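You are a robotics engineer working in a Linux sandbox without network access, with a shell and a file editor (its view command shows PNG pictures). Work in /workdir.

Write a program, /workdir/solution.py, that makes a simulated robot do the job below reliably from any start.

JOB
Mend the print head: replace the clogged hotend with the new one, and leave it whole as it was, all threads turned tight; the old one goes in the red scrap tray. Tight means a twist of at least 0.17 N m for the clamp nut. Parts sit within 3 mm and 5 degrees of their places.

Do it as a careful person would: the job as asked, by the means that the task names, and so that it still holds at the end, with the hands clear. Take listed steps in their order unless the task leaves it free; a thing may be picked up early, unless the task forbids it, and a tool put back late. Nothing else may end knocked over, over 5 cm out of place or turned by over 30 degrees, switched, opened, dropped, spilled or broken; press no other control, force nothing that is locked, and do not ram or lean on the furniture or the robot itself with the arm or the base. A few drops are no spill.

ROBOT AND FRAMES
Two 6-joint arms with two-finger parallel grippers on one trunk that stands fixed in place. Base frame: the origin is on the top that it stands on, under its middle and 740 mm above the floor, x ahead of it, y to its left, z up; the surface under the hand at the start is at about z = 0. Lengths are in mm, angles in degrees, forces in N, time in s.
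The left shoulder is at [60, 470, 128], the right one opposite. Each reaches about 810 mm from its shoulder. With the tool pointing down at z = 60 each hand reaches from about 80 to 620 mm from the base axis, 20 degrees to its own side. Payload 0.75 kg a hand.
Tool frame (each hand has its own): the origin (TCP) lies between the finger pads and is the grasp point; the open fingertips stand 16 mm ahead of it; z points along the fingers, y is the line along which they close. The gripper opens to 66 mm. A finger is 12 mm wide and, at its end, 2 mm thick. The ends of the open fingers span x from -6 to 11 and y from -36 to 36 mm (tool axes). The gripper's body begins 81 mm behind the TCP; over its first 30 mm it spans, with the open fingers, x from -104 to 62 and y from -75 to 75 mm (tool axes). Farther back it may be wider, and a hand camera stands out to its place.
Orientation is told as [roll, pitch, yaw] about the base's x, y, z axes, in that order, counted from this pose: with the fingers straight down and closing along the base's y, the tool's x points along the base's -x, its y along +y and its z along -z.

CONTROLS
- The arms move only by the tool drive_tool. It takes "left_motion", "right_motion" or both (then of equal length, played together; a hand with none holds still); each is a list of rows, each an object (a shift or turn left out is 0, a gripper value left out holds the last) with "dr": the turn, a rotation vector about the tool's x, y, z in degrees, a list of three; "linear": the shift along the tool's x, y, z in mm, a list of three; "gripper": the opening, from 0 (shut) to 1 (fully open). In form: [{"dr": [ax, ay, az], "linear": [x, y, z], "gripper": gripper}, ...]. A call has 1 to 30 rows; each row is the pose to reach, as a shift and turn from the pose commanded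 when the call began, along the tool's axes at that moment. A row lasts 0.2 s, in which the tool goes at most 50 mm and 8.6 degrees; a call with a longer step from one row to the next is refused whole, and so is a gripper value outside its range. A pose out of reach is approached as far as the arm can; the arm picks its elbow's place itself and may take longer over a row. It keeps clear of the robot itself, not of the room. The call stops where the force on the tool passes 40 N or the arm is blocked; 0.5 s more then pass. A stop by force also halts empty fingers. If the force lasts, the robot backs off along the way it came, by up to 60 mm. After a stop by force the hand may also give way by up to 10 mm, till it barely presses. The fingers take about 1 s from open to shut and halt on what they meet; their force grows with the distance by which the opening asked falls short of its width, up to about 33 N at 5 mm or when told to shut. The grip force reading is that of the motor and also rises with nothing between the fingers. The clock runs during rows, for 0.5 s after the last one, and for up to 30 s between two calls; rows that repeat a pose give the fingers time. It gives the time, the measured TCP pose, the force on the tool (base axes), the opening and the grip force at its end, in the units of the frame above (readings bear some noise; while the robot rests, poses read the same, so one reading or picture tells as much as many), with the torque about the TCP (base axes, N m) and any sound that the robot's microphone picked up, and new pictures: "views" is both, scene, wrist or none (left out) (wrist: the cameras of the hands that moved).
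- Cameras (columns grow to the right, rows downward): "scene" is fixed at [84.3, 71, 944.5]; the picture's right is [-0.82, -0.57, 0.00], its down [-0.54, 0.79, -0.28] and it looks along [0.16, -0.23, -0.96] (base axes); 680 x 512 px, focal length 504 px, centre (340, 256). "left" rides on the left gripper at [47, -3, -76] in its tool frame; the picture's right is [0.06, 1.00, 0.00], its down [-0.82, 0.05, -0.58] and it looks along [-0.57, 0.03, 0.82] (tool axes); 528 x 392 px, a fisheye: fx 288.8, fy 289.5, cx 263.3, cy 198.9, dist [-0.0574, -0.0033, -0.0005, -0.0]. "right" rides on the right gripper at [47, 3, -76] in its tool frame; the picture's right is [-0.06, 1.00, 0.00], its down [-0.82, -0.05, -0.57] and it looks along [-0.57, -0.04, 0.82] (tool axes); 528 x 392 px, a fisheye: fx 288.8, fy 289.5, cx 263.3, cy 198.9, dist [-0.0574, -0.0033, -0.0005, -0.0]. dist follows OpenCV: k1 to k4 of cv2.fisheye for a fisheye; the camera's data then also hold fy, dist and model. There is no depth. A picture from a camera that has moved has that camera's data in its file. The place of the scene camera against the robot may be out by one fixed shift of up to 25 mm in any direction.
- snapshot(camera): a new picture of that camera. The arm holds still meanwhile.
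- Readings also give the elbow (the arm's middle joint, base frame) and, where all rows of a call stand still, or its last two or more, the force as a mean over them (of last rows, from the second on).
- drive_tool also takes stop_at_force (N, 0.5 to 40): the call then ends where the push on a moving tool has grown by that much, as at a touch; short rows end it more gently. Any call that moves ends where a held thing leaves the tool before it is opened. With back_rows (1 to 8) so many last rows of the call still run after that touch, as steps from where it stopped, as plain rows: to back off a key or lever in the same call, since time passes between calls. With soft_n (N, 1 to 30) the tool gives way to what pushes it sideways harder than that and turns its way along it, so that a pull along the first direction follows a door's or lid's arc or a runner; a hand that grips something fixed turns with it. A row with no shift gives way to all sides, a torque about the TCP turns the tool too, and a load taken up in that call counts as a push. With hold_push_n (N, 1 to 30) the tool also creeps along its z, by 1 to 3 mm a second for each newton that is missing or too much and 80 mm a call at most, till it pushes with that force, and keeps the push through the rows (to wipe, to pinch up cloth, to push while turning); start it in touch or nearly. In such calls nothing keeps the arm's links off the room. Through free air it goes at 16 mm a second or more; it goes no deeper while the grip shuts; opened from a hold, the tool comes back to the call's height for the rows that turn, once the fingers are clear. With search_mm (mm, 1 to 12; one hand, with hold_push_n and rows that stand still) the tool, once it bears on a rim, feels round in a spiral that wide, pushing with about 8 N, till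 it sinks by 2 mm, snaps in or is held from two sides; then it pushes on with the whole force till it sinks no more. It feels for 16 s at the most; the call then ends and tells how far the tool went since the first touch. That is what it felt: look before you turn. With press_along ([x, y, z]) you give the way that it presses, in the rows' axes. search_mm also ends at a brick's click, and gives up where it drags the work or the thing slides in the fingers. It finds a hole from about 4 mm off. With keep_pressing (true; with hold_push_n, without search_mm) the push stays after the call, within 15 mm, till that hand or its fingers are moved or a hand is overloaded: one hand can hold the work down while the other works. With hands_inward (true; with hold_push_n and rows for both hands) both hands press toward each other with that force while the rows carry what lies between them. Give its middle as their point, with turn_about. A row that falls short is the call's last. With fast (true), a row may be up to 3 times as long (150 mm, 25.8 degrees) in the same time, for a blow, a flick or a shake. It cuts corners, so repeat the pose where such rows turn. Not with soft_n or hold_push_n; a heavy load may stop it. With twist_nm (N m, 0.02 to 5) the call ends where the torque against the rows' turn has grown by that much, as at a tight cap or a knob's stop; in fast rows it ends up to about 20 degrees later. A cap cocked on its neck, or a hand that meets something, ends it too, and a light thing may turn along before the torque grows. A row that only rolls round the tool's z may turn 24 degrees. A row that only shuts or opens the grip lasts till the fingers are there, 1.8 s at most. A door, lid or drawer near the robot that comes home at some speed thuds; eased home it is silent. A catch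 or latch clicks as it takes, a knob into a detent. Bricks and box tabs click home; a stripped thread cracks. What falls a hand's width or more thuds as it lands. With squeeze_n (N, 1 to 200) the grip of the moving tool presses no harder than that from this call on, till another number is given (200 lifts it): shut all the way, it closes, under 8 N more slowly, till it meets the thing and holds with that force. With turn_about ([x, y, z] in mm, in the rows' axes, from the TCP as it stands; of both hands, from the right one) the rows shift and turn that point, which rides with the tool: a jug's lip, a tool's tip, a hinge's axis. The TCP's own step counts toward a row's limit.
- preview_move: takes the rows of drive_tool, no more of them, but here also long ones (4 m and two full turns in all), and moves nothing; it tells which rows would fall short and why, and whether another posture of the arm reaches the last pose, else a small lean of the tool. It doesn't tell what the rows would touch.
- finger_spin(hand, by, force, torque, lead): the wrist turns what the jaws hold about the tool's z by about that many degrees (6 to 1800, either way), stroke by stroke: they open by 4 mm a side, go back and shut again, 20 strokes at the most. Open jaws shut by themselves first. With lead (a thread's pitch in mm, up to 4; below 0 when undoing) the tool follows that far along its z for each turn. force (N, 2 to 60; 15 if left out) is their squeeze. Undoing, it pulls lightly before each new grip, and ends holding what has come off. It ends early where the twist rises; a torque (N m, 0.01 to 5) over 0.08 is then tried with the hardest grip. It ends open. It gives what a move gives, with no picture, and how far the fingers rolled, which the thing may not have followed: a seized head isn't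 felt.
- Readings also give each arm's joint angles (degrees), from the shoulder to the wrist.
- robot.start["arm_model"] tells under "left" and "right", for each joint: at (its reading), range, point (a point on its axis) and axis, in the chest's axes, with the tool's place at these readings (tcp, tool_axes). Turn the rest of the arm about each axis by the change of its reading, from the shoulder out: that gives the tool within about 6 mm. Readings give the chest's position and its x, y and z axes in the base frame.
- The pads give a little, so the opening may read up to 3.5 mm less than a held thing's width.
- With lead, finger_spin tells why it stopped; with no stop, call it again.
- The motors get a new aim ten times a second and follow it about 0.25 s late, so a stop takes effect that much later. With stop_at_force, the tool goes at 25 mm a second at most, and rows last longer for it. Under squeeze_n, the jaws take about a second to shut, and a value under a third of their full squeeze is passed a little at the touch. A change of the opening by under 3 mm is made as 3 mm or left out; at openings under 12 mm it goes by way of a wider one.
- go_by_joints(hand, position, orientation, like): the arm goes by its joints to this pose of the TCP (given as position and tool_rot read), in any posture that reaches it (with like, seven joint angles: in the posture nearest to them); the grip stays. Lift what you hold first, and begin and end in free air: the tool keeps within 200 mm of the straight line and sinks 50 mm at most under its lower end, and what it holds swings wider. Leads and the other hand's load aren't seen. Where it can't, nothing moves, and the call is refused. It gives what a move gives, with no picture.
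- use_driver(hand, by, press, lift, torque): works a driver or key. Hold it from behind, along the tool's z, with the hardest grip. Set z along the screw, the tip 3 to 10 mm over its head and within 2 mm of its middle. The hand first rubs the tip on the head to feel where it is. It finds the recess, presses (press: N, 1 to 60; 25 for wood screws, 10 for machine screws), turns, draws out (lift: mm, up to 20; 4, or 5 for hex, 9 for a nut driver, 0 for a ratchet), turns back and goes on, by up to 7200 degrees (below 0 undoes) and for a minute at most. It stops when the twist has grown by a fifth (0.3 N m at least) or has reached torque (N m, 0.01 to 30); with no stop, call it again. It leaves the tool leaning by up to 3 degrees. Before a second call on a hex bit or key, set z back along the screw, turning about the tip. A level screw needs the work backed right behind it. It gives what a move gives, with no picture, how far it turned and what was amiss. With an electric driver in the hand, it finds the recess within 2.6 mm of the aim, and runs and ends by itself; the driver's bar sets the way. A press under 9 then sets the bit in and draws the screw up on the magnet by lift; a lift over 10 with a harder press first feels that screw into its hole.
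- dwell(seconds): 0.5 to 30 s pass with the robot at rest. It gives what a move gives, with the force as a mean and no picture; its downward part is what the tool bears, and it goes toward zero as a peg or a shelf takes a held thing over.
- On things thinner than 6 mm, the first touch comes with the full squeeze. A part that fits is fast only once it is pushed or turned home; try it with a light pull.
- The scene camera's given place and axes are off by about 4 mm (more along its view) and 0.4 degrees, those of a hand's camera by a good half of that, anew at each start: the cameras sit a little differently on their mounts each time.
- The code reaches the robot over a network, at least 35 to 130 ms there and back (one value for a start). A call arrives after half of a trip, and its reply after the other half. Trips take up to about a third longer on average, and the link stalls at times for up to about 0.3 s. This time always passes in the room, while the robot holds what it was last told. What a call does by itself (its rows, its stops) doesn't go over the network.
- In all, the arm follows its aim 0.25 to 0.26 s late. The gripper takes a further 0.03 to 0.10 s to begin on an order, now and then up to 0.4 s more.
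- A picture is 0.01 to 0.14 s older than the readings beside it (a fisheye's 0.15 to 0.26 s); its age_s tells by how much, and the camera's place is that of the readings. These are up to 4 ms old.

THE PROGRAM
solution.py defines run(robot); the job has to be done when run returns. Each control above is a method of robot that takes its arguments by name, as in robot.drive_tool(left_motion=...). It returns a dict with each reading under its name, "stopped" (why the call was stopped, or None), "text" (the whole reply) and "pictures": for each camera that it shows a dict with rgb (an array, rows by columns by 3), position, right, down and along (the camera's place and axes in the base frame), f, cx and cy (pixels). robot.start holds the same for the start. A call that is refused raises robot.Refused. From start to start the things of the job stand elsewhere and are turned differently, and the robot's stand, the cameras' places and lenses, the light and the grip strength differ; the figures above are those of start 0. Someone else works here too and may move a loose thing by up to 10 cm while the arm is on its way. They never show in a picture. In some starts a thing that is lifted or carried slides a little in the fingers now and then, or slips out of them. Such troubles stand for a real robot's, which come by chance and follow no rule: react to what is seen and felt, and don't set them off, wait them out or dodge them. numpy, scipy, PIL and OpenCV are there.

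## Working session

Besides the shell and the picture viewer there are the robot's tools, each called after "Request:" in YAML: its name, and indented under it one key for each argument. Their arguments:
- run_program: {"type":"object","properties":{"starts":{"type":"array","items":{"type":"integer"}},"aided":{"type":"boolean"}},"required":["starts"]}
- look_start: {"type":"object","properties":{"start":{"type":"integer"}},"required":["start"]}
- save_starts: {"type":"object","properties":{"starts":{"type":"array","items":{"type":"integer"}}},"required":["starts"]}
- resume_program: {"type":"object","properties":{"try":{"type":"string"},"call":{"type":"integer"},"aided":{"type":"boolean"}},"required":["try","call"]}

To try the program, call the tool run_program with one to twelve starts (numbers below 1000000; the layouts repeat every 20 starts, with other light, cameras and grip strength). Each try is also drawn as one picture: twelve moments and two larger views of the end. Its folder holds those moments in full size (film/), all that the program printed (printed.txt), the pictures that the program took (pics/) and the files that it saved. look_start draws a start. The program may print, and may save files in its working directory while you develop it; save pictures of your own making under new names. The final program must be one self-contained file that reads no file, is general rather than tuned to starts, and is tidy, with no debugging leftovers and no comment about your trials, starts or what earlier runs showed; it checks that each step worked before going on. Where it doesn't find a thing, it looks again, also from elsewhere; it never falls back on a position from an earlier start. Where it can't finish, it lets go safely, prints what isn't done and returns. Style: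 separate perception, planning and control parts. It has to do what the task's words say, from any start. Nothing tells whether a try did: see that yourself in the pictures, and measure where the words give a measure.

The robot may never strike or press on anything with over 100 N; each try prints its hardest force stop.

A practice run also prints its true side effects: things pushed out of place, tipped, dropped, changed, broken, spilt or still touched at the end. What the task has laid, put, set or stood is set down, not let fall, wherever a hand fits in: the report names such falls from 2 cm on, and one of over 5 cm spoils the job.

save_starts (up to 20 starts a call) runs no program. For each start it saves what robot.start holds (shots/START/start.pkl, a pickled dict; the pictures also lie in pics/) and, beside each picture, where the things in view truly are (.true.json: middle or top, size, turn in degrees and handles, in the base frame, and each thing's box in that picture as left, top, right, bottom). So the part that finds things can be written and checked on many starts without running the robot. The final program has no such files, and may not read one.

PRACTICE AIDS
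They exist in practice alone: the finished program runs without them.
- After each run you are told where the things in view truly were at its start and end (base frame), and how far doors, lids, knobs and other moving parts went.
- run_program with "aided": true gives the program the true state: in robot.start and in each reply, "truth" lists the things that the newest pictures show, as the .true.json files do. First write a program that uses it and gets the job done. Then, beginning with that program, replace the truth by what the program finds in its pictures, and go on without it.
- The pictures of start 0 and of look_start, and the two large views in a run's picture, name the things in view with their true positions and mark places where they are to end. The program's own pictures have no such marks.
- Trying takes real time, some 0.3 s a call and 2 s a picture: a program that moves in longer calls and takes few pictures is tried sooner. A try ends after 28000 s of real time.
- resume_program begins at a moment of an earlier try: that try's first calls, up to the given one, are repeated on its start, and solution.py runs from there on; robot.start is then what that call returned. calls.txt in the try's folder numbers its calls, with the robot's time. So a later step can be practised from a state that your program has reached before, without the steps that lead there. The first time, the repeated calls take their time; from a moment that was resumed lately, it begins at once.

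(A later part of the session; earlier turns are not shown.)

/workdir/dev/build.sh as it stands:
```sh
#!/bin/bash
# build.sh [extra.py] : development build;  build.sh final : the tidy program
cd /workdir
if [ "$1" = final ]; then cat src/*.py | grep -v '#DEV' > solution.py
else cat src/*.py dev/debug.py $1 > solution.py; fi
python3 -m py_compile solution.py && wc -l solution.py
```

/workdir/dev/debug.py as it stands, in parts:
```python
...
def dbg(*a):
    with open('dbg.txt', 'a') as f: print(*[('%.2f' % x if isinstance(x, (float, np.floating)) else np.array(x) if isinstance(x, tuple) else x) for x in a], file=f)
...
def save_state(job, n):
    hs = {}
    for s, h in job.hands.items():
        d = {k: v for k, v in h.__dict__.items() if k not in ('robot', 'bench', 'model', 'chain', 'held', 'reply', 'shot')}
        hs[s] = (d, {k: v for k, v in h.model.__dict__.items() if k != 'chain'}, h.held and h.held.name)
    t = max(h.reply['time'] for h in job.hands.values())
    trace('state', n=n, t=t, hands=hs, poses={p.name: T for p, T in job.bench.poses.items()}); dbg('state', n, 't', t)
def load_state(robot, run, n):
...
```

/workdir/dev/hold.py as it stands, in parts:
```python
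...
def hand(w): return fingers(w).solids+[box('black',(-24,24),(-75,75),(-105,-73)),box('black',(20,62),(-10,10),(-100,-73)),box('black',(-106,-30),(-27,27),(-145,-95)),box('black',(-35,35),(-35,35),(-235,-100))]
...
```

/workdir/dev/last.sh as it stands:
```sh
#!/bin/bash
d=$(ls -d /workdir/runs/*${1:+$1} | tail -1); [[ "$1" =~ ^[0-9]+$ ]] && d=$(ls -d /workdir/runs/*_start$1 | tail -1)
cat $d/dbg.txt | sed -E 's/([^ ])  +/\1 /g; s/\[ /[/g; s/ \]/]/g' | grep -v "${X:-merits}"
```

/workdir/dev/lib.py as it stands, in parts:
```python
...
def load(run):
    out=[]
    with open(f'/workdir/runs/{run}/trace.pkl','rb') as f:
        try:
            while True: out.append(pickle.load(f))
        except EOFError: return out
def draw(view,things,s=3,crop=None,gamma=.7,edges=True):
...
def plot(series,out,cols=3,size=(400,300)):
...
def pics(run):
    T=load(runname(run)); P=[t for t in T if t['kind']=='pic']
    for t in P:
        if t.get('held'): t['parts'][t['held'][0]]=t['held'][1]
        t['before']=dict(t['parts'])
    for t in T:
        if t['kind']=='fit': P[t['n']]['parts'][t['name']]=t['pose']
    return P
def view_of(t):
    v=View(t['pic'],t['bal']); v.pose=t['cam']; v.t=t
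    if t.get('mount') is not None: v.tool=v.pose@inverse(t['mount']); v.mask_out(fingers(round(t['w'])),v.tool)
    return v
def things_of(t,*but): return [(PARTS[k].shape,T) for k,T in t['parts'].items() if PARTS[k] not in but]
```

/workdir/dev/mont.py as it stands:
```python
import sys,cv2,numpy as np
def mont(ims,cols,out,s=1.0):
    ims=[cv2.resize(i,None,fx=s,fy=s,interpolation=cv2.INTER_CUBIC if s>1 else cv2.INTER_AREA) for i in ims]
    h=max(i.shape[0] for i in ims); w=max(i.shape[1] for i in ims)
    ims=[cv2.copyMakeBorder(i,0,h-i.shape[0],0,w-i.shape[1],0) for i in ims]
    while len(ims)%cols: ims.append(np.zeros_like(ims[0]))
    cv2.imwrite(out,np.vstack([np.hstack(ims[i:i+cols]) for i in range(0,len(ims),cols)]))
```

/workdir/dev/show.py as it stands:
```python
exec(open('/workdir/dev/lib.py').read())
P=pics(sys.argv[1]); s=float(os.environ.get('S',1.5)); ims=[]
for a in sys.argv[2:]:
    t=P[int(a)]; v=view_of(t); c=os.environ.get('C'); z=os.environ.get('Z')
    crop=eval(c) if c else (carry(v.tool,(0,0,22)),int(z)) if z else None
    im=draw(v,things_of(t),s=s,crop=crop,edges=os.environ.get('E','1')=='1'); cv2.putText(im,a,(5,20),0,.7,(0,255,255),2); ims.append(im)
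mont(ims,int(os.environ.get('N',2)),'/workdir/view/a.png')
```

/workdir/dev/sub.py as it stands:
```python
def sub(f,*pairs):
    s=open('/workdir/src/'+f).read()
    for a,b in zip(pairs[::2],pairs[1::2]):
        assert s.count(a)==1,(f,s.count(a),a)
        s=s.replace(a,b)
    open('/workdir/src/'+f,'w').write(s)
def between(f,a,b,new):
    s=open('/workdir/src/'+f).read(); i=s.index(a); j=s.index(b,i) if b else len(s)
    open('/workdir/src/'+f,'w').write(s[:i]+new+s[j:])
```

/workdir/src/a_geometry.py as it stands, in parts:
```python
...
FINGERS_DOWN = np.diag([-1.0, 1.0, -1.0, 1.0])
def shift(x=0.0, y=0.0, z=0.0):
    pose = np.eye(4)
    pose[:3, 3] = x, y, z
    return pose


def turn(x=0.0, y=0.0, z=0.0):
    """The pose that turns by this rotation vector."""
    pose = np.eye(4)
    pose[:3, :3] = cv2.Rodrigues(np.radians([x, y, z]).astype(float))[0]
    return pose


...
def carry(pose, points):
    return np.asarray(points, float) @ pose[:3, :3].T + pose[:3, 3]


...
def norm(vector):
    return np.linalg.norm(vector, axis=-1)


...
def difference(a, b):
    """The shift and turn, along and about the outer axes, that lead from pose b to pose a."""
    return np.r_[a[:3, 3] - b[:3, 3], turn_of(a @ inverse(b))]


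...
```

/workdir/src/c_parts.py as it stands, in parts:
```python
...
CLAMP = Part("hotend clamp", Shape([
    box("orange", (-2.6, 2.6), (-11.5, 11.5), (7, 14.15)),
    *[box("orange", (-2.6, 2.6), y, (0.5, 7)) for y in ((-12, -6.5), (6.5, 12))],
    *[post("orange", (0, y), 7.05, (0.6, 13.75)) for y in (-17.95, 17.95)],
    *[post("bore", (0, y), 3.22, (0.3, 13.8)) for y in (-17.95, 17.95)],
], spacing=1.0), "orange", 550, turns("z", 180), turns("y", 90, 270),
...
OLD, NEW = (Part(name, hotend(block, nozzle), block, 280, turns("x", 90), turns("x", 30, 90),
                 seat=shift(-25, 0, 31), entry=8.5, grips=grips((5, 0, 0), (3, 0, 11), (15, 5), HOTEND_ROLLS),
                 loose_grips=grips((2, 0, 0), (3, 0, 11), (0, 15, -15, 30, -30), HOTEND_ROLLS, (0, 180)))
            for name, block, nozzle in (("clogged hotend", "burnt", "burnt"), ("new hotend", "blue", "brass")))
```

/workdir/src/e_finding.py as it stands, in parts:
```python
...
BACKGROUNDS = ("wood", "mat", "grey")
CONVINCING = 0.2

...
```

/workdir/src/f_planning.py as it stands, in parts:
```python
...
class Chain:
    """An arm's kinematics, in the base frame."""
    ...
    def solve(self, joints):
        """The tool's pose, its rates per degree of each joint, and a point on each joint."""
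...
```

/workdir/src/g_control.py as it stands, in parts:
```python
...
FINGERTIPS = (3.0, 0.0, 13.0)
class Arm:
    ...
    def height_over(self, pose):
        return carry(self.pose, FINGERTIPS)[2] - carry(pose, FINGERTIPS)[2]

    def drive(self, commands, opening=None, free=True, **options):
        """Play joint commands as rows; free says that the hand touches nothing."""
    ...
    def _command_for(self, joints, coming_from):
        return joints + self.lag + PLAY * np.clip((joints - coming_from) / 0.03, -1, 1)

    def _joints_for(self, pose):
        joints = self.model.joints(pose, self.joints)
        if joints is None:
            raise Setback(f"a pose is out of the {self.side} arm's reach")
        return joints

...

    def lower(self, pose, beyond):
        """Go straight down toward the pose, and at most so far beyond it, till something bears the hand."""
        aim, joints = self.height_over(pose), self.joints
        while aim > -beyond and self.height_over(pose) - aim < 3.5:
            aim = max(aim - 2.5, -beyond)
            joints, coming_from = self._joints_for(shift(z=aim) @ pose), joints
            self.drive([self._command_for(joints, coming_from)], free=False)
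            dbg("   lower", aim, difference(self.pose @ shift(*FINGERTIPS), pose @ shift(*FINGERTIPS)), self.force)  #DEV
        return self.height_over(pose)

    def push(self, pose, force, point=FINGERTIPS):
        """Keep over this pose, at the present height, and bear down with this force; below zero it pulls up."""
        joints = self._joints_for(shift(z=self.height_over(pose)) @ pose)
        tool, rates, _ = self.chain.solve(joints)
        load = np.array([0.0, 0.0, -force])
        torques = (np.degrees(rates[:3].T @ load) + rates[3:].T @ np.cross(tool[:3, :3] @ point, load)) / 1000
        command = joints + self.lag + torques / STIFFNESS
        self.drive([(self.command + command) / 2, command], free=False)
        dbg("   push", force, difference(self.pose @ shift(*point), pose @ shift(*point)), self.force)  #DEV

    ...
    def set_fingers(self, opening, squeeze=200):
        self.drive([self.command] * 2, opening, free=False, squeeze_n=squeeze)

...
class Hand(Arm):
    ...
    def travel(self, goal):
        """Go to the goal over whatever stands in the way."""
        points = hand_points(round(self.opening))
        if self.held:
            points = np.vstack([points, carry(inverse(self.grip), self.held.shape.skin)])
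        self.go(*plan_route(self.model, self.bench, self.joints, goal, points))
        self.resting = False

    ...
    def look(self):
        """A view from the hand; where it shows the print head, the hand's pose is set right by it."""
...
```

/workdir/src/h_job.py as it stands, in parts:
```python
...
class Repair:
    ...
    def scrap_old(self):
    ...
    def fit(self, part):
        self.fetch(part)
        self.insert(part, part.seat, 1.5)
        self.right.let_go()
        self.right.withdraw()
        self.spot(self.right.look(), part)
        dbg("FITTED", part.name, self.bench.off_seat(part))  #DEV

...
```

View /workdir/view/a.png

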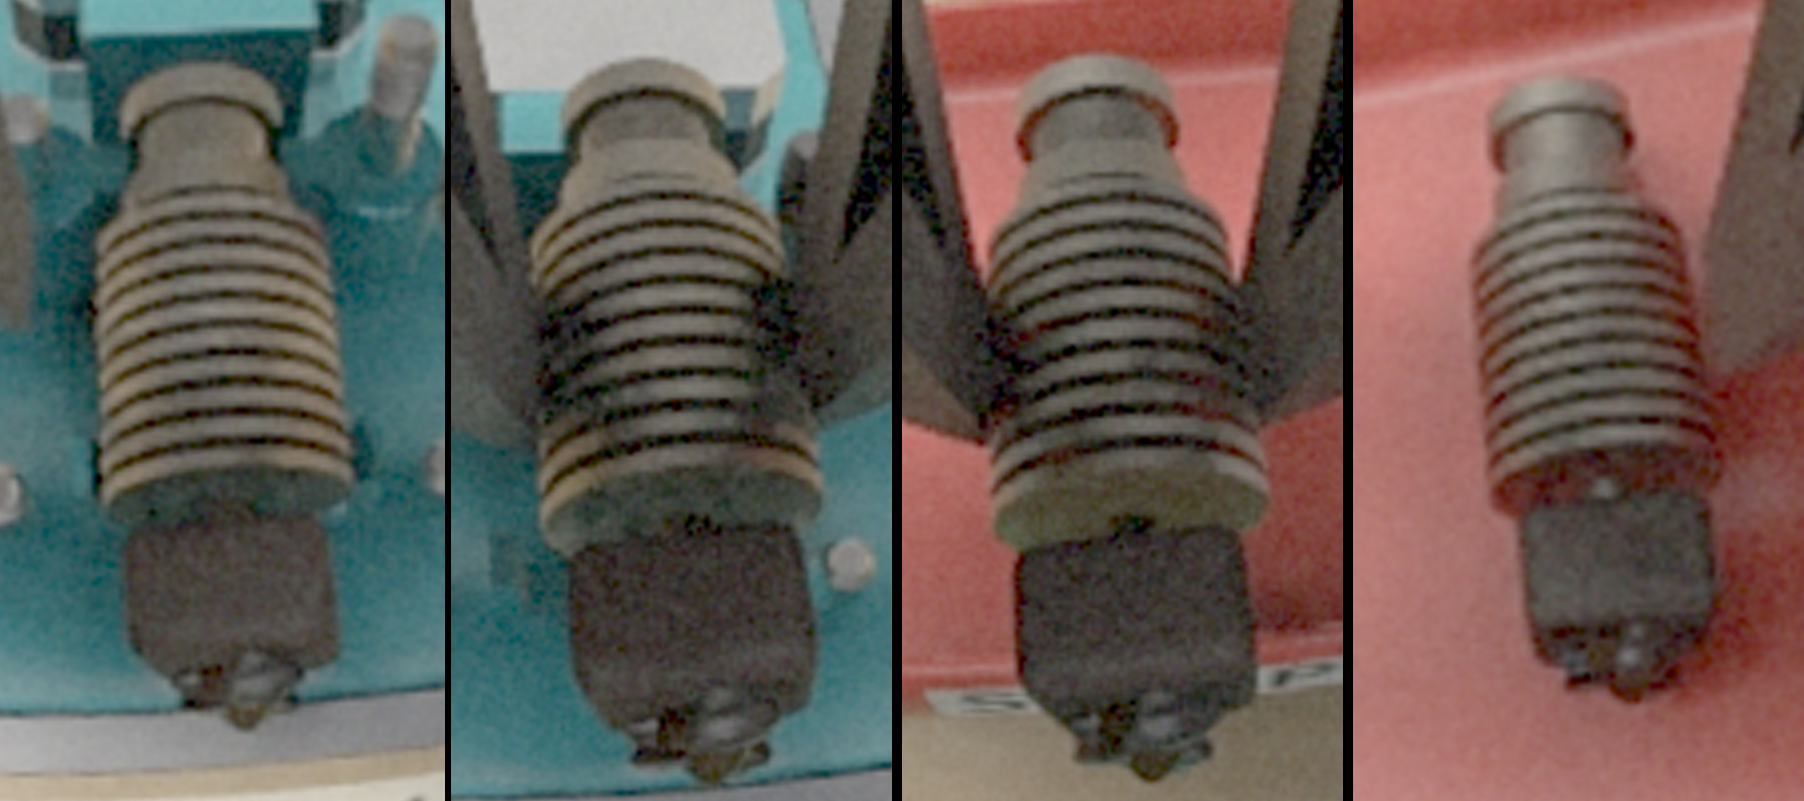

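```bash
cd /workdir && grep -n " 303\.[4-7] s" runs/021_start4/calls.txt; cat > /tmp/e.py <<'E'
exec(open('/workdir/dev/sub.py').read())
between('g_control.py','    def lower(','    def push(','''    def lower(self, pose, beyond):
        """Go straight down toward the pose, and at most so far beyond it, till something bears the hand."""
        aim, joints, unloaded = self.height_over(pose), self.joints, max(self.force[2], 0.0)
        while aim > -beyond and self.height_over(pose) - aim < 3.5 and self.force[2] < unloaded + 4.5:
            aim = max(aim - (2.5 if aim > 3 else 1.5), -beyond)
            joints, coming_from = self._joints_for(shift(z=aim) @ pose), joints
            self.drive([self._command_for(joints, coming_from)], free=False)
            dbg("   lower", aim, difference(self.pose @ shift(*FINGERTIPS), pose @ shift(*FINGERTIPS)), self.force)  #DEV
        return self.height_over(pose)

''')
sub('e_finding.py','CONVINCING = 0.2','CONVINCING = 0.17')
E
python3 /tmp/e.py; cat > /tmp/x.py <<'E'
def run(robot):
    job = load_state(robot, '021_start4', 3); h = job.right
    try: job.scrap_old()
    except Setback as e: dbg('SETBACK', e)
    save_state(job, 4)
    h.set_fingers(66)
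    for yaw, lean, z in ((0, 0, 75), (0, 25, 70), (-70, 10, 75), (60, 10, 75), (-150, -10, 75), (0, -25, 80)):
        try:
            h.travel(shift(-15, 0, z) @ turn(z=yaw) @ turn(y=-lean) @ FINGERS_DOWN @ shift(x=15)); h.look()
        except Setback as e: dbg('SETBACK', e)
    for step in (lambda: job.fit(NEW), lambda: job.fit(CLAMP), job.fit_nut):
        dbg('== STEP')
        try: step()
        except Setback as e:
            dbg('SETBACK', e); return
        save_state(job, 5)
E
dev/build.sh /tmp/x.py
```

```text
238:238 303.5 s drive_tool
239:239 303.5 s snapshot
1663 solution.py
```

Request:
resume_program:
  try: "021_start4"
  call: 239
  aided: true

```text
start 4: the program ran to its end; ended at 397 s after 66 calls; force stops 0; side effects: none; picture: runs/022_start4/film.png
truly, at the start (base frame, mm): new hotend middle [194.0, 54.0, 20.0], turned -68.0 degrees; hotend clamp middle [240.0, -105.0, 38.0], turned -90.0 degrees; clamp nut middle [240.0, -123.0, 52.0], turned -90.0 degrees; fan shroud middle [209.0, -105.0, 37.0], turned -90.0 degrees; clogged hotend middle [215.0, -105.0, 31.0], turned -90.0 degrees; red scrap tray top [230.0, -295.0, 13.0], turned -90.0 degrees; print head carriage middle [247.0, -105.0, 30.0], turned -90.0 degrees; repair kit board middle [270.0, -105.0, 8.0], turned -90.0 degrees; red scrap tray middle [230.0, -295.0, 20.0], turned -90.0 degrees; print head leaflet middle [528.0, -240.0, 133.0], turned -87.0 degrees; yellow towel middle [325.0, 389.0, 25.0], its own corners [[355.0, 489.0, 8.0], [255.0, 408.0, 1.0], [299.0, 268.0, 3.0], [374.0, 436.0, 15.0]], 20% lying open
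truly, at the end (base frame, mm): new hotend middle [191.0, 56.0, 20.0], turned -67.0 degrees; hotend clamp middle [322.0, -284.0, 16.0], turned -90.0 degrees; fan shroud middle [321.0, -193.0, 31.0], turned -90.0 degrees; print head carriage middle [247.0, -106.0, 30.0], turned -90.0 degrees; repair kit board middle [270.0, -105.0, 8.0], turned -90.0 degrees; yellow towel middle [325.0, 389.0, 25.0], its own corners [[355.0, 489.0, 8.0], [255.0, 408.0, 1.0], [299.0, 268.0, 3.0], [374.0, 436.0, 15.0]], 20% lying open; print head leaflet middle [528.0, -240.0, 133.0], turned -87.0 degrees
```

```bash
cd /workdir && dev/last.sh; S=3.2 N=3 E=0 C='((-15,0,25),85)' python3 dev/show.py - 5 6 7 8 9 10
```

```text
reach clogged hotend right [-17.97 0. 42.22 0. -5. 0.] to [-2.57 -190.15 34.26 0. -5. 0.]
  look right 0 t 308.00 0.60 525.54 [-0.75 -0.66 0.94 -0.71 -0.39 -0.25]
  spot clogged hotend 0.40 102.54 [-25.75 0.14 31.77 -0.11 0.74 -0.62]
  look right 1 t 312.00 0.58 396.26 [0.22 -0.55 0.46 -0.43 -0.19 -0.09]
  spot clogged hotend 0.36 99.48 [-26.01 0.27 32.79 0.35 1.74 -0.53]
   settle 0 [-0.92 0.57 -0.68 0.97 1.04 0.11]
   settle 1 [0.16 -0.01 0.15 0.18 -0. 0.07]
  closed clogged hotend 20.70 21.99
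   lift 6 [-0.83 -1.56 2.8 -0.25 0.43 0.1] [-0.1 0.4 -2.6]
   lift 14 [0.18 -1.94 10.25 -0.27 0.15 0.13] [0.3 0.8 -3.3]
  look right 2 t 319.80 0.60 311.40 [0.08 0.93 -0.27 -0.04 0.12 -0.02]
  load 0.32 71.71 [-1.02 -0.47 1.6 11.75 -0.8 -0.89] +- [0.19 0.1 0.38 1.08 0.55 0.23]
  look right 3 t 323.40 0.53 200.65 [-1.17 -0.12 2.21 0.42 0.33 -0.1]
  load 0.28 74.44 [-0.16 -0.08 1.39 0.7 -1.73 -0.08] +- [0.18 0.1 0.38 1.05 0.54 0.24]
  spot scrap tray 0.28 50.94 [-9.22 -189.92 8.72 0.23 1.03 0.06]
   settle 1 [0.3 -0.77 0.27 0.18 -0.51 0.07]
   lower 2.23 [1.2 2.07 3.96 0.26 -0.04 -0.09] [0. 0.2 1.9]
   lower 0.73 [0.76 1.86 2.36 0.34 -0.06 -0.2] [-0.6 0.2 1.5]
   lower -0.77 [0.69 1.83 1.05 0.34 -0.06 -0.21] [-0.1 1. 2.9]
   lower -2.27 [1.26 2.34 0.97 0.52 -0.18 -0.21] [-0.6 -0.1 6.7]
  look right 4 t 338.40 0.50 207.36 [0.64 0.7 -0.23 0.04 -0.02 0.1]
  spot clogged hotend 0.24 6.11 [32.27 32.5 20.02 -30.24 -4.32 14.31]
SETBACK the clogged hotend is not in the tray
state 4 t 338.40
  look right 5 t 344.80 0.59 498.02 [0.09 -1.29 -1.3 -0.31 -0.13 0.1]
  look right 6 t 347.40 0.51 377.22 [-0.63 0.59 -0.13 0.26 0.1 0.3]
  look right 7 t 351.90 0.58 362.24 [-0.16 -0.74 0.79 -0.09 -0.28 0.06]
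  look right 8 t 357.90 0.55 382.66 [-0.37 -0.72 0.03 -0.04 -0.18 -0.26]
  look right 9 t 364.20 0.63 397.10 [-0.23 -0.48 -0.9 -0.25 0.3 0.05]
  look right 10 t 374.90 0.60 425.13 [0.15 0.14 -0.04 -0.35 0.19 -0.42]
== STEP
reach new hotend right [-38.9 161.98 30.59 -0.29 -3.82 21.97] to [-17.97 0. 42.22 0. -5. 0.]
  look right 11 t 378.90 0.51 251.00 [0.4 -0.13 0.45 0.06 0.33 0.15]
  spot new hotend 0.40 103.96 [-44.45 159. 18.04 14.87 1.91 21.94]
  look right 12 t 382.80 no kit
  spot new hotend 0.37 102.80 [-45.05 159.41 18.57 17.49 2.6 21.89]
   settle 3 [0.73 0.16 1.29 -0.3 0.05 -0.04]
   settle 5 [-0.2 0.38 0.49 0.29 -0.16 -0.24]
  closed new hotend 20.70 22.06
   lift 6 [-0.48 -0.09 3.58 -0.47 0.19 -0.1] [-0.4 -0.9 -2.]
   lift 14 [-0.65 -0.57 6.56 -1.03 0.34 -0.01] [-0.3 1.8 -1.9]
SETBACK a part does not come free
```

View /workdir/view/a.png

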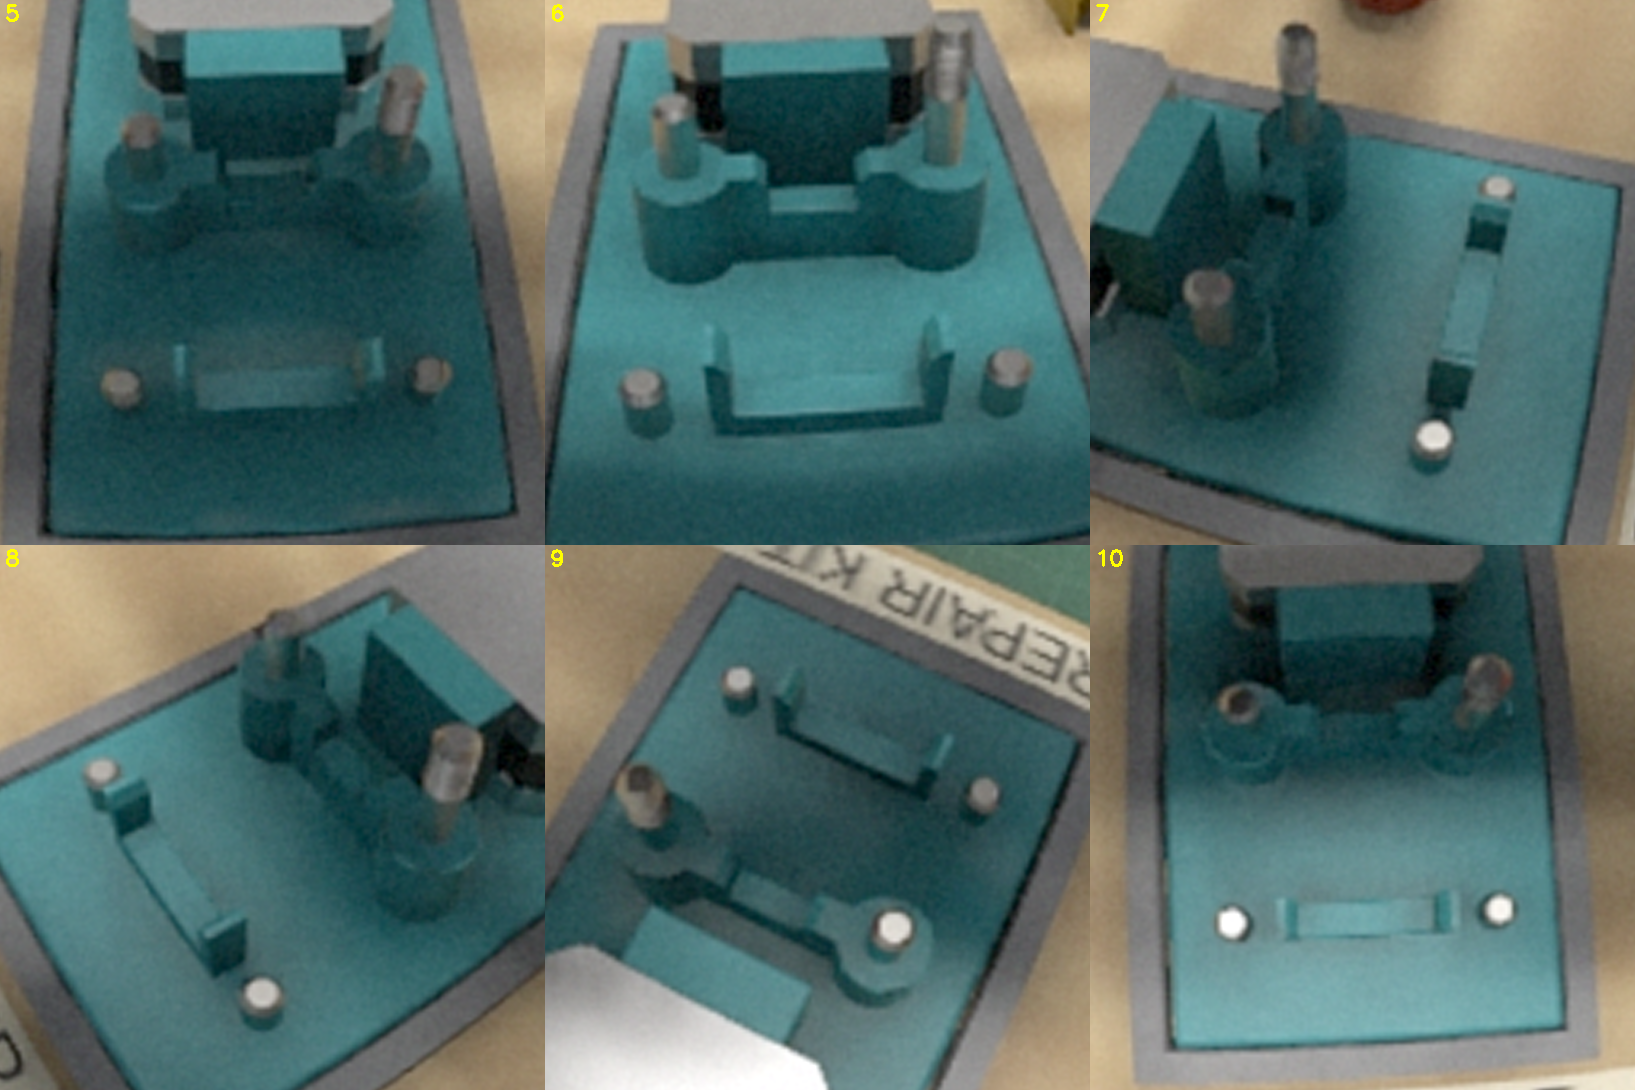

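```bash
cd /workdir && cat > /tmp/a.py <<'E'
exec(open('/workdir/dev/lib.py').read())
T=[t for t in load('022_start4') if t['kind']=='drive']
for a,b in zip(T[-24:],T[-23:]):
    print('%.1f'%b['reply']['time'],b['q'][:3],'dc',(b['cmd']-a['cmd'])[[0,1,2,4]],'dq',(b['q']-a['q'])[[0,1,2,4]],'lead',(b['cmd']-b['q'])[[0,1,2,4]],b['reply']['right_contact_force'])
E
python3 /tmp/a.py
```

```text
362.6 [ 67.33  11.08 106.24] dc [ 0.75  4.36 -8.04  5.4 ] dq [ 0.32  4.53 -7.3   5.39] lead [ 0.24  0.02 -0.32 -0.12] [-1.3, -1.9, -0.7]
364.2 [ 67.48  11.82 105.46] dc [-0.02  0.7  -0.02 -0.26] dq [ 0.15  0.74 -0.78 -0.26] lead [ 0.08 -0.02  0.44 -0.12] [0.0, -0.2, 2.0]
369.1 [64.85 14.71 99.21] dc [-2.95  2.87 -6.97 11.58] dq [-2.63  2.89 -6.25 11.45] lead [-0.24 -0.04 -0.27  0.01] [-2.0, -1.8, 0.0]
373.6 [58.09 20.66 93.01] dc [-6.85  6.01 -6.04 14.84] dq [-6.76  5.95 -6.2  14.65] lead [-0.33  0.02 -0.11  0.19] [-1.6, -2.8, -0.5]
374.9 [58.06 20.71 92.95] dc [ 0.1  -0.55  0.3  -0.2 ] dq [-0.03  0.05 -0.06  0.16] lead [-0.2  -0.58  0.25 -0.17] [0.0, -0.6, 0.0]
376.1 [58.06 20.71 92.95] dc [0. 0. 0. 0.] dq [0. 0. 0. 0.] lead [-0.2  -0.58  0.25 -0.17] [-0.6, -0.8, -0.7]
378.9 [77.93 40.33 58.81] dc [ 20.    19.12 -33.3   -2.  ] dq [ 19.88  19.62 -34.14  -1.3 ] lead [-0.08 -1.08  1.08 -0.87] [-0.3, -0.6, -0.6]
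380.6 [77.92 40.28 58.9 ] dc [0. 0. 0. 0.] dq [-0.01 -0.05  0.09 -0.09] lead [-0.07 -1.03  1.   -0.78] [0.7, 0.5, 0.7]
382.8 [75.28 36.14 71.5 ] dc [ -2.49  -4.5   11.96 -15.29] dq [ -2.64  -4.14  12.6  -15.82] lead [ 0.09 -1.39  0.36 -0.25] [1.2, 3.7, 0.5]
383.7 [75.05 34.86 73.63] dc [-0.6  -1.82  2.6  -3.02] dq [-0.23 -1.28  2.13 -2.65] lead [-0.29 -1.93  0.83 -0.62] [1.1, 5.3, -0.8]
384.5 [74.83 34.13 74.52] dc [-0.2  -0.49  0.41 -0.51] dq [-0.22 -0.73  0.88 -0.68] lead [-0.26 -1.69  0.36 -0.45] [1.1, 4.5, 0.2]
385.3 [74.85 34.   74.77] dc [ 0.09  0.46 -0.06 -0.42] dq [ 0.02 -0.14  0.25 -0.7 ] lead [-0.19 -1.1   0.05 -0.18] [1.1, 2.6, -0.1]
386.7 [74.66 36.58 74.16] dc [ 0.01  3.41 -0.79 -2.06] dq [-0.18  2.58 -0.62 -1.91] lead [ 0.01 -0.27 -0.13 -0.33] [-1.4, -4.4, 0.0]
387.5 [74.66 36.75 73.89] dc [0.11 0.17 0.23 0.47] dq [-0.    0.17 -0.26  0.31] lead [ 0.12 -0.27  0.36 -0.17] [0.0, -3.1, 0.8]
388.3 [74.64 36.74 73.91] dc [ 0.14 -0.57  0.64 -0.6 ] dq [-0.02 -0.01  0.02  0.07] lead [ 0.28 -0.83  0.98 -0.84] [-0.2, 0.5, 0.8]
389.1 [74.69 37.   74.01] dc [ 0.12  0.71 -0.33  0.22] dq [ 0.05  0.25  0.1  -0.21] lead [ 0.35 -0.37  0.56 -0.4 ] [-0.5, -2.3, 2.0]
389.9 [74.72 36.97 74.  ] dc [ 0.08 -1.13  0.1   0.29] dq [ 0.03 -0.03 -0.02  0.27] lead [ 0.4  -1.47  0.67 -0.38] [-0.2, 1.4, 0.0]
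390.7 [74.76 36.96 74.01] dc [ 0.07  0.59 -0.02 -0.42] dq [ 0.04 -0.01  0.01 -0.08] lead [ 0.43 -0.87  0.64 -0.72] [0.2, 0.0, 0.2]
391.9 [74.97 36.95 74.04] dc [0. 0. 0. 0.] dq [ 0.21 -0.    0.04 -0.14] lead [ 0.22 -0.86  0.61 -0.58] [-0.7, -3.5, -0.3]
393.1 [75.   36.96 73.23] dc [ 0.1  -1.   -0.68  1.14] dq [ 0.03  0.01 -0.81  1.3 ] lead [ 0.28 -1.88  0.74 -0.74] [-0.4, -0.9, -2.0]
394.5 [75.   37.02 72.45] dc [-0.04 -0.56 -0.61  1.17] dq [-0.    0.06 -0.78  1.3 ] lead [ 0.25 -2.5   0.91 -0.87] [-0.3, 1.8, -1.9]
395.4 [74.99 36.98 72.5 ] dc [ 0.07  1.62 -0.26  0.37] dq [-0.01 -0.04  0.04  0.14] lead [ 0.32 -0.83  0.61 -0.64] [-1.1, -1.9, -0.4]
396.6 [75.03 37.04 72.46] dc [0. 0. 0. 0.] dq [ 0.04  0.07 -0.03 -0.25] lead [ 0.29 -0.9   0.64 -0.39] [0.5, 2.5, 0.7]
```

```bash
cd /workdir && cat > /tmp/a.py <<'E'
exec(open('/workdir/dev/lib.py').read())
S=[]
for runs in (['022_start4','021_start4','020_start4'],['013_start0','014_start0','015_start0','016_start0','017_start0','012_start0','011_start0']):
  R=[]
  for r in runs:
    try: L=load(r)
    except Exception as e: print(r,e); continue
    T=[t for t in L if t['kind']=='drive' and t['side']=='right' and 'cmd' in t]
    ch=Chain(load('021_start4')[0]['start'],'right')
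    for a,b in zip(T,T[1:]):
        if abs(b['reply']['right_contact_force'][2])<4:
            tool,_,pts=ch.solve(b['q']); r_w=norm(pts[4,:2]-pts[1,:2]); r_e=norm(pts[2,:2]-pts[1,:2])*np.sign(b['q'][1])
            R.append(np.r_[b['q'],b['q']-a['q'],b['cmd']-b['q'],r_w,r_e])
  R=np.array(R); print(len(R))
  for j in (0,1,2,4):
    im=[]
    for s in (1,-1):
        m=(R[:,6+j]*s>.15)&(R[:,6+j]*s<4); o=np.argsort(R[m,18]); im.append((R[m,18][o],R[m,12+j][o]))
    S.append((f'J{j+1}',im))
plot(S,'view/a.png',4)
E
python3 /tmp/a.py
```

```text
412
306
```

View /workdir/view/a.png

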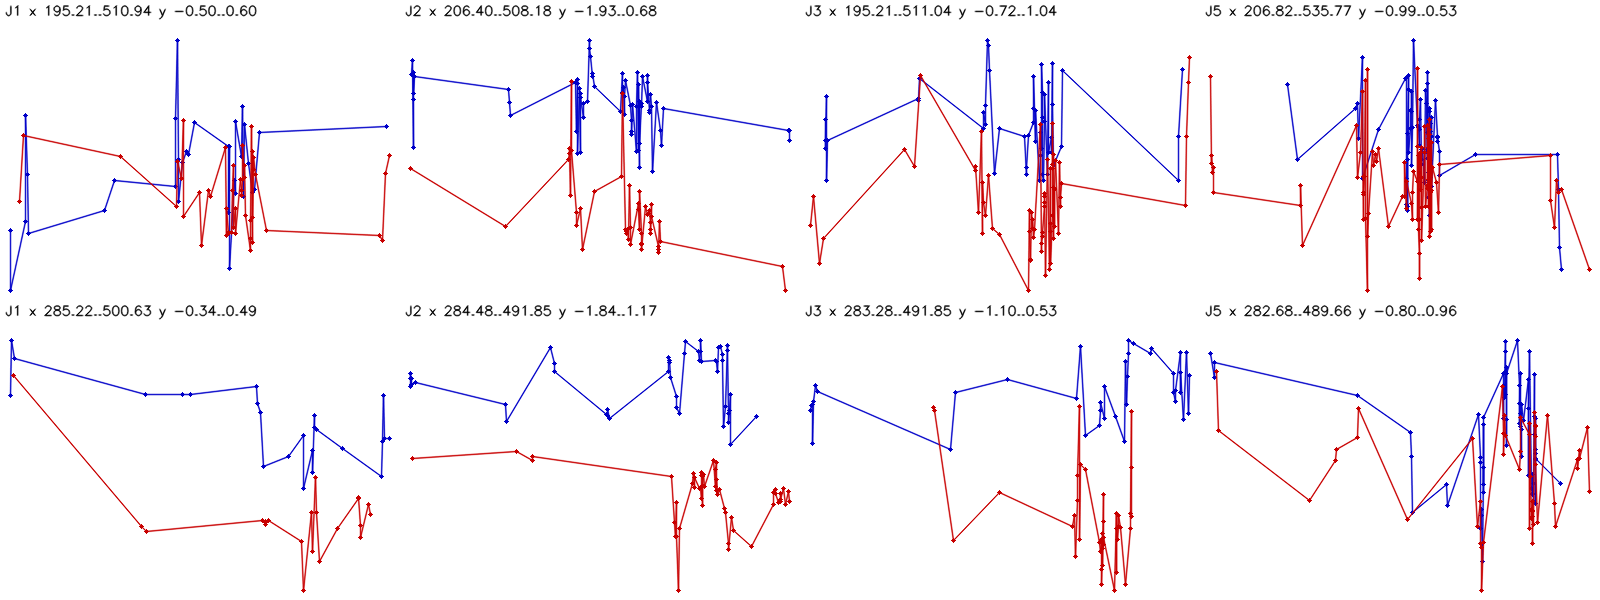

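```bash
cd /workdir && cat > /tmp/a.py <<'E'
exec(open('/workdir/dev/lib.py').read())
R=[]
ch=Chain(load('021_start4')[0]['start'],'right')
for r in ['022_start4','021_start4','020_start4','019_start4']:
    T=[t for t in load(r) if t['kind']=='drive' and t['side']=='right' and 'cmd' in t]
    for a,b in zip(T,T[1:]):
        if abs(b['reply']['right_contact_force'][2])<3 and not 21.5<b['reply']['right_gripper_width']<24:
            tool,_,pts=ch.solve(b['q']); r_w=norm(pts[4,:2]-pts[1,:2])
            R.append(np.r_[b['q'],b['q']-a['q'],b['cmd']-b['q'],r_w,b['cmd']-a['cmd'],b['reply']['time']-a['reply']['time']])
R=np.array(R); R=R[(R[:,18]>320)&(R[:,18]<400)]
for j in (0,1,2,3,4):
    print('J',j+1)
    for lo,hi in ((0,.05),(.05,.15),(.15,.4),(.4,1),(1,2),(2,4),(4,8),(8,100)):
        s=''
        for sg in (1,-1):
            m=(R[:,6+j]*sg>lo)&(R[:,6+j]*sg<=hi)&(R[:,19+j]*sg>0); x=R[m,12+j]
            s+='   n%3d %5.2f +-%.2f [%5.2f %5.2f]'%(len(x),x.mean(),x.std(),x.min(),x.max()) if len(x) else ' '*36
        print('  ',f'{lo}-{hi}'.ljust(10),s)
E
python3 /tmp/a.py
```

```text
J 1
   0-0.05        n 26  0.13 +-0.15 [-0.19  0.45]   n 11 -0.06 +-0.09 [-0.18  0.16]
   0.05-0.15     n  8  0.15 +-0.11 [-0.04  0.36]   n  9 -0.07 +-0.15 [-0.21  0.31]
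   0.15-0.4      n 11  0.15 +-0.19 [-0.16  0.60]   n 14 -0.15 +-0.12 [-0.33  0.12]
   0.4-1         n  2  0.08 +-0.17 [-0.08  0.25]   n  9 -0.10 +-0.13 [-0.30  0.13]
   1-2           n  1  0.06 +-0.00 [ 0.06  0.06]   n  2 -0.21 +-0.04 [-0.25 -0.18]
   2-4           n  3  0.04 +-0.06 [-0.05  0.09]   n  5 -0.01 +-0.18 [-0.31  0.24]
   4-8           n  2  0.15 +-0.02 [ 0.13  0.17]   n  2 -0.06 +-0.45 [-0.51  0.38]
   8-100         n 12  0.06 +-0.14 [-0.26  0.33]   n  2  0.12 +-0.06 [ 0.07  0.18]
J 2
   0-0.05        n 10  0.04 +-0.24 [-0.49  0.34]   n 18 -0.85 +-0.39 [-1.43 -0.30]
   0.05-0.15     n  3  0.17 +-0.14 [-0.01  0.34]   n  7 -1.09 +-0.32 [-1.37 -0.33]
   0.15-0.4      n 12  0.12 +-0.12 [-0.07  0.27]   n  7 -1.20 +-0.18 [-1.46 -0.90]
   0.4-1         n  7  0.05 +-0.16 [-0.16  0.31]   n 12 -1.27 +-0.19 [-1.50 -0.84]
   1-2           n  7 -0.14 +-0.35 [-0.65  0.34]   n  2 -0.83 +-0.08 [-0.90 -0.75]
   2-4           n 13 -0.07 +-0.30 [-0.70  0.34]   n  8 -0.93 +-0.36 [-1.51 -0.48]
   4-8           n  7 -0.16 +-0.27 [-0.65  0.33]   n  2 -0.40 +-0.01 [-0.41 -0.39]
   8-100         n  5 -0.52 +-0.23 [-0.80 -0.18]   n  2 -0.52 +-0.68 [-1.20  0.16]
J 3
   0-0.05        n 14  0.15 +-0.25 [-0.27  0.54]   n  7  0.13 +-0.32 [-0.60  0.45]
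   0.05-0.15     n  3  0.31 +-0.18 [ 0.07  0.44]   n  9 -0.08 +-0.31 [-0.72  0.33]
   0.15-0.4      n  8  0.46 +-0.25 [ 0.05  0.87]   n  5 -0.38 +-0.23 [-0.72 -0.10]
   0.4-1         n  8  0.49 +-0.24 [ 0.09  0.87]   n 15 -0.15 +-0.26 [-0.51  0.44]
   1-2           n  8  0.44 +-0.19 [ 0.14  0.78]   n  7 -0.14 +-0.29 [-0.54  0.39]
   2-4           n  5  0.30 +-0.20 [ 0.05  0.54]   n  1 -0.62 +-0.00 [-0.62 -0.62]
   4-8           n  2  0.58 +-0.10 [ 0.47  0.68]   n  1 -0.32 +-0.00 [-0.32 -0.32]
   8-100         n  5  0.70 +-0.26 [ 0.28  1.06]   n 11  0.01 +-0.42 [-1.07  0.55]
J 4
   0-0.05        n 18  0.49 +-0.08 [ 0.33  0.60]   n  9  0.46 +-0.05 [ 0.38  0.55]
   0.05-0.15     n  6  0.28 +-0.17 [ 0.04  0.59]   n  5  0.52 +-0.04 [ 0.43  0.56]
   0.15-0.4      n 13  0.44 +-0.21 [ 0.04  0.71]   n  7  0.08 +-0.16 [-0.14  0.32]
   0.4-1         n  8  0.48 +-0.21 [ 0.11  0.83]   n 11  0.28 +-0.14 [ 0.09  0.47]
   1-2           n  5  0.31 +-0.31 [ 0.02  0.89]   n  6  0.20 +-0.20 [-0.12  0.43]
   2-4           n  3  0.49 +-0.14 [ 0.34  0.68]   n  4  0.51 +-0.07 [ 0.39  0.57]
   4-8           n  1  0.82 +-0.00 [ 0.82  0.82]   n  1  0.29 +-0.00 [ 0.29  0.29]
   8-100         n  4  0.46 +-0.07 [ 0.35  0.53]   n  6  0.38 +-0.15 [ 0.22  0.66]
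J 5
   0-0.05        n  7  0.16 +-0.31 [-0.40  0.70]   n  2 -0.31 +-0.06 [-0.37 -0.25]
   0.05-0.15     n  3 -0.18 +-0.18 [-0.40  0.04]   n  7 -0.42 +-0.26 [-0.66  0.13]
   0.15-0.4      n  8  0.07 +-0.25 [-0.47  0.30]   n 13 -0.46 +-0.20 [-0.93 -0.12]
   0.4-1         n 10 -0.12 +-0.18 [-0.48  0.10]   n 15 -0.39 +-0.19 [-0.78 -0.05]
   1-2           n 15 -0.01 +-0.17 [-0.23  0.33]   n  9 -0.22 +-0.18 [-0.47  0.21]
   2-4           n  6  0.14 +-0.28 [-0.32  0.53]   n  7 -0.53 +-0.11 [-0.69 -0.31]
   4-8           n  6 -0.09 +-0.28 [-0.38  0.41]   n 12 -0.33 +-0.21 [-0.62  0.09]
   8-100         n  5 -0.26 +-0.15 [-0.51 -0.05]   n  6 -0.29 +-0.19 [-0.51  0.08]
```

```bash
cd /workdir && cat > /tmp/a.py <<'E'
exec(open('/workdir/dev/lib.py').read())
Q=pics('022_start4'); ims=[]
for i in (11,12):
    v=view_of(Q[i]); T=Q[i]['parts'][NEW.name]
    ims.append(draw(v,[],s=5,crop=(carry(T,(0,0,0)),(50,85)),gamma=.55,edges=False))
    ims.append(draw(v,things_of(Q[i]),s=5,crop=(carry(T,(0,0,0)),(50,85)),gamma=.55))
mont(ims[1:],4,'view/a.png')
print([o for o in Q[11]['truth'] if 'hotend' in o['name']][:1])
E
python3 /tmp/a.py
```

```text
[{'name': 'new hotend', 'centre': [194.0, 53.0, 20.0], 'size': [22.0, 64.0, 22.0], 'yaw': -68.0, 'tilt': 17, 'foot_top_z': [6.0, 34.0]}]
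```

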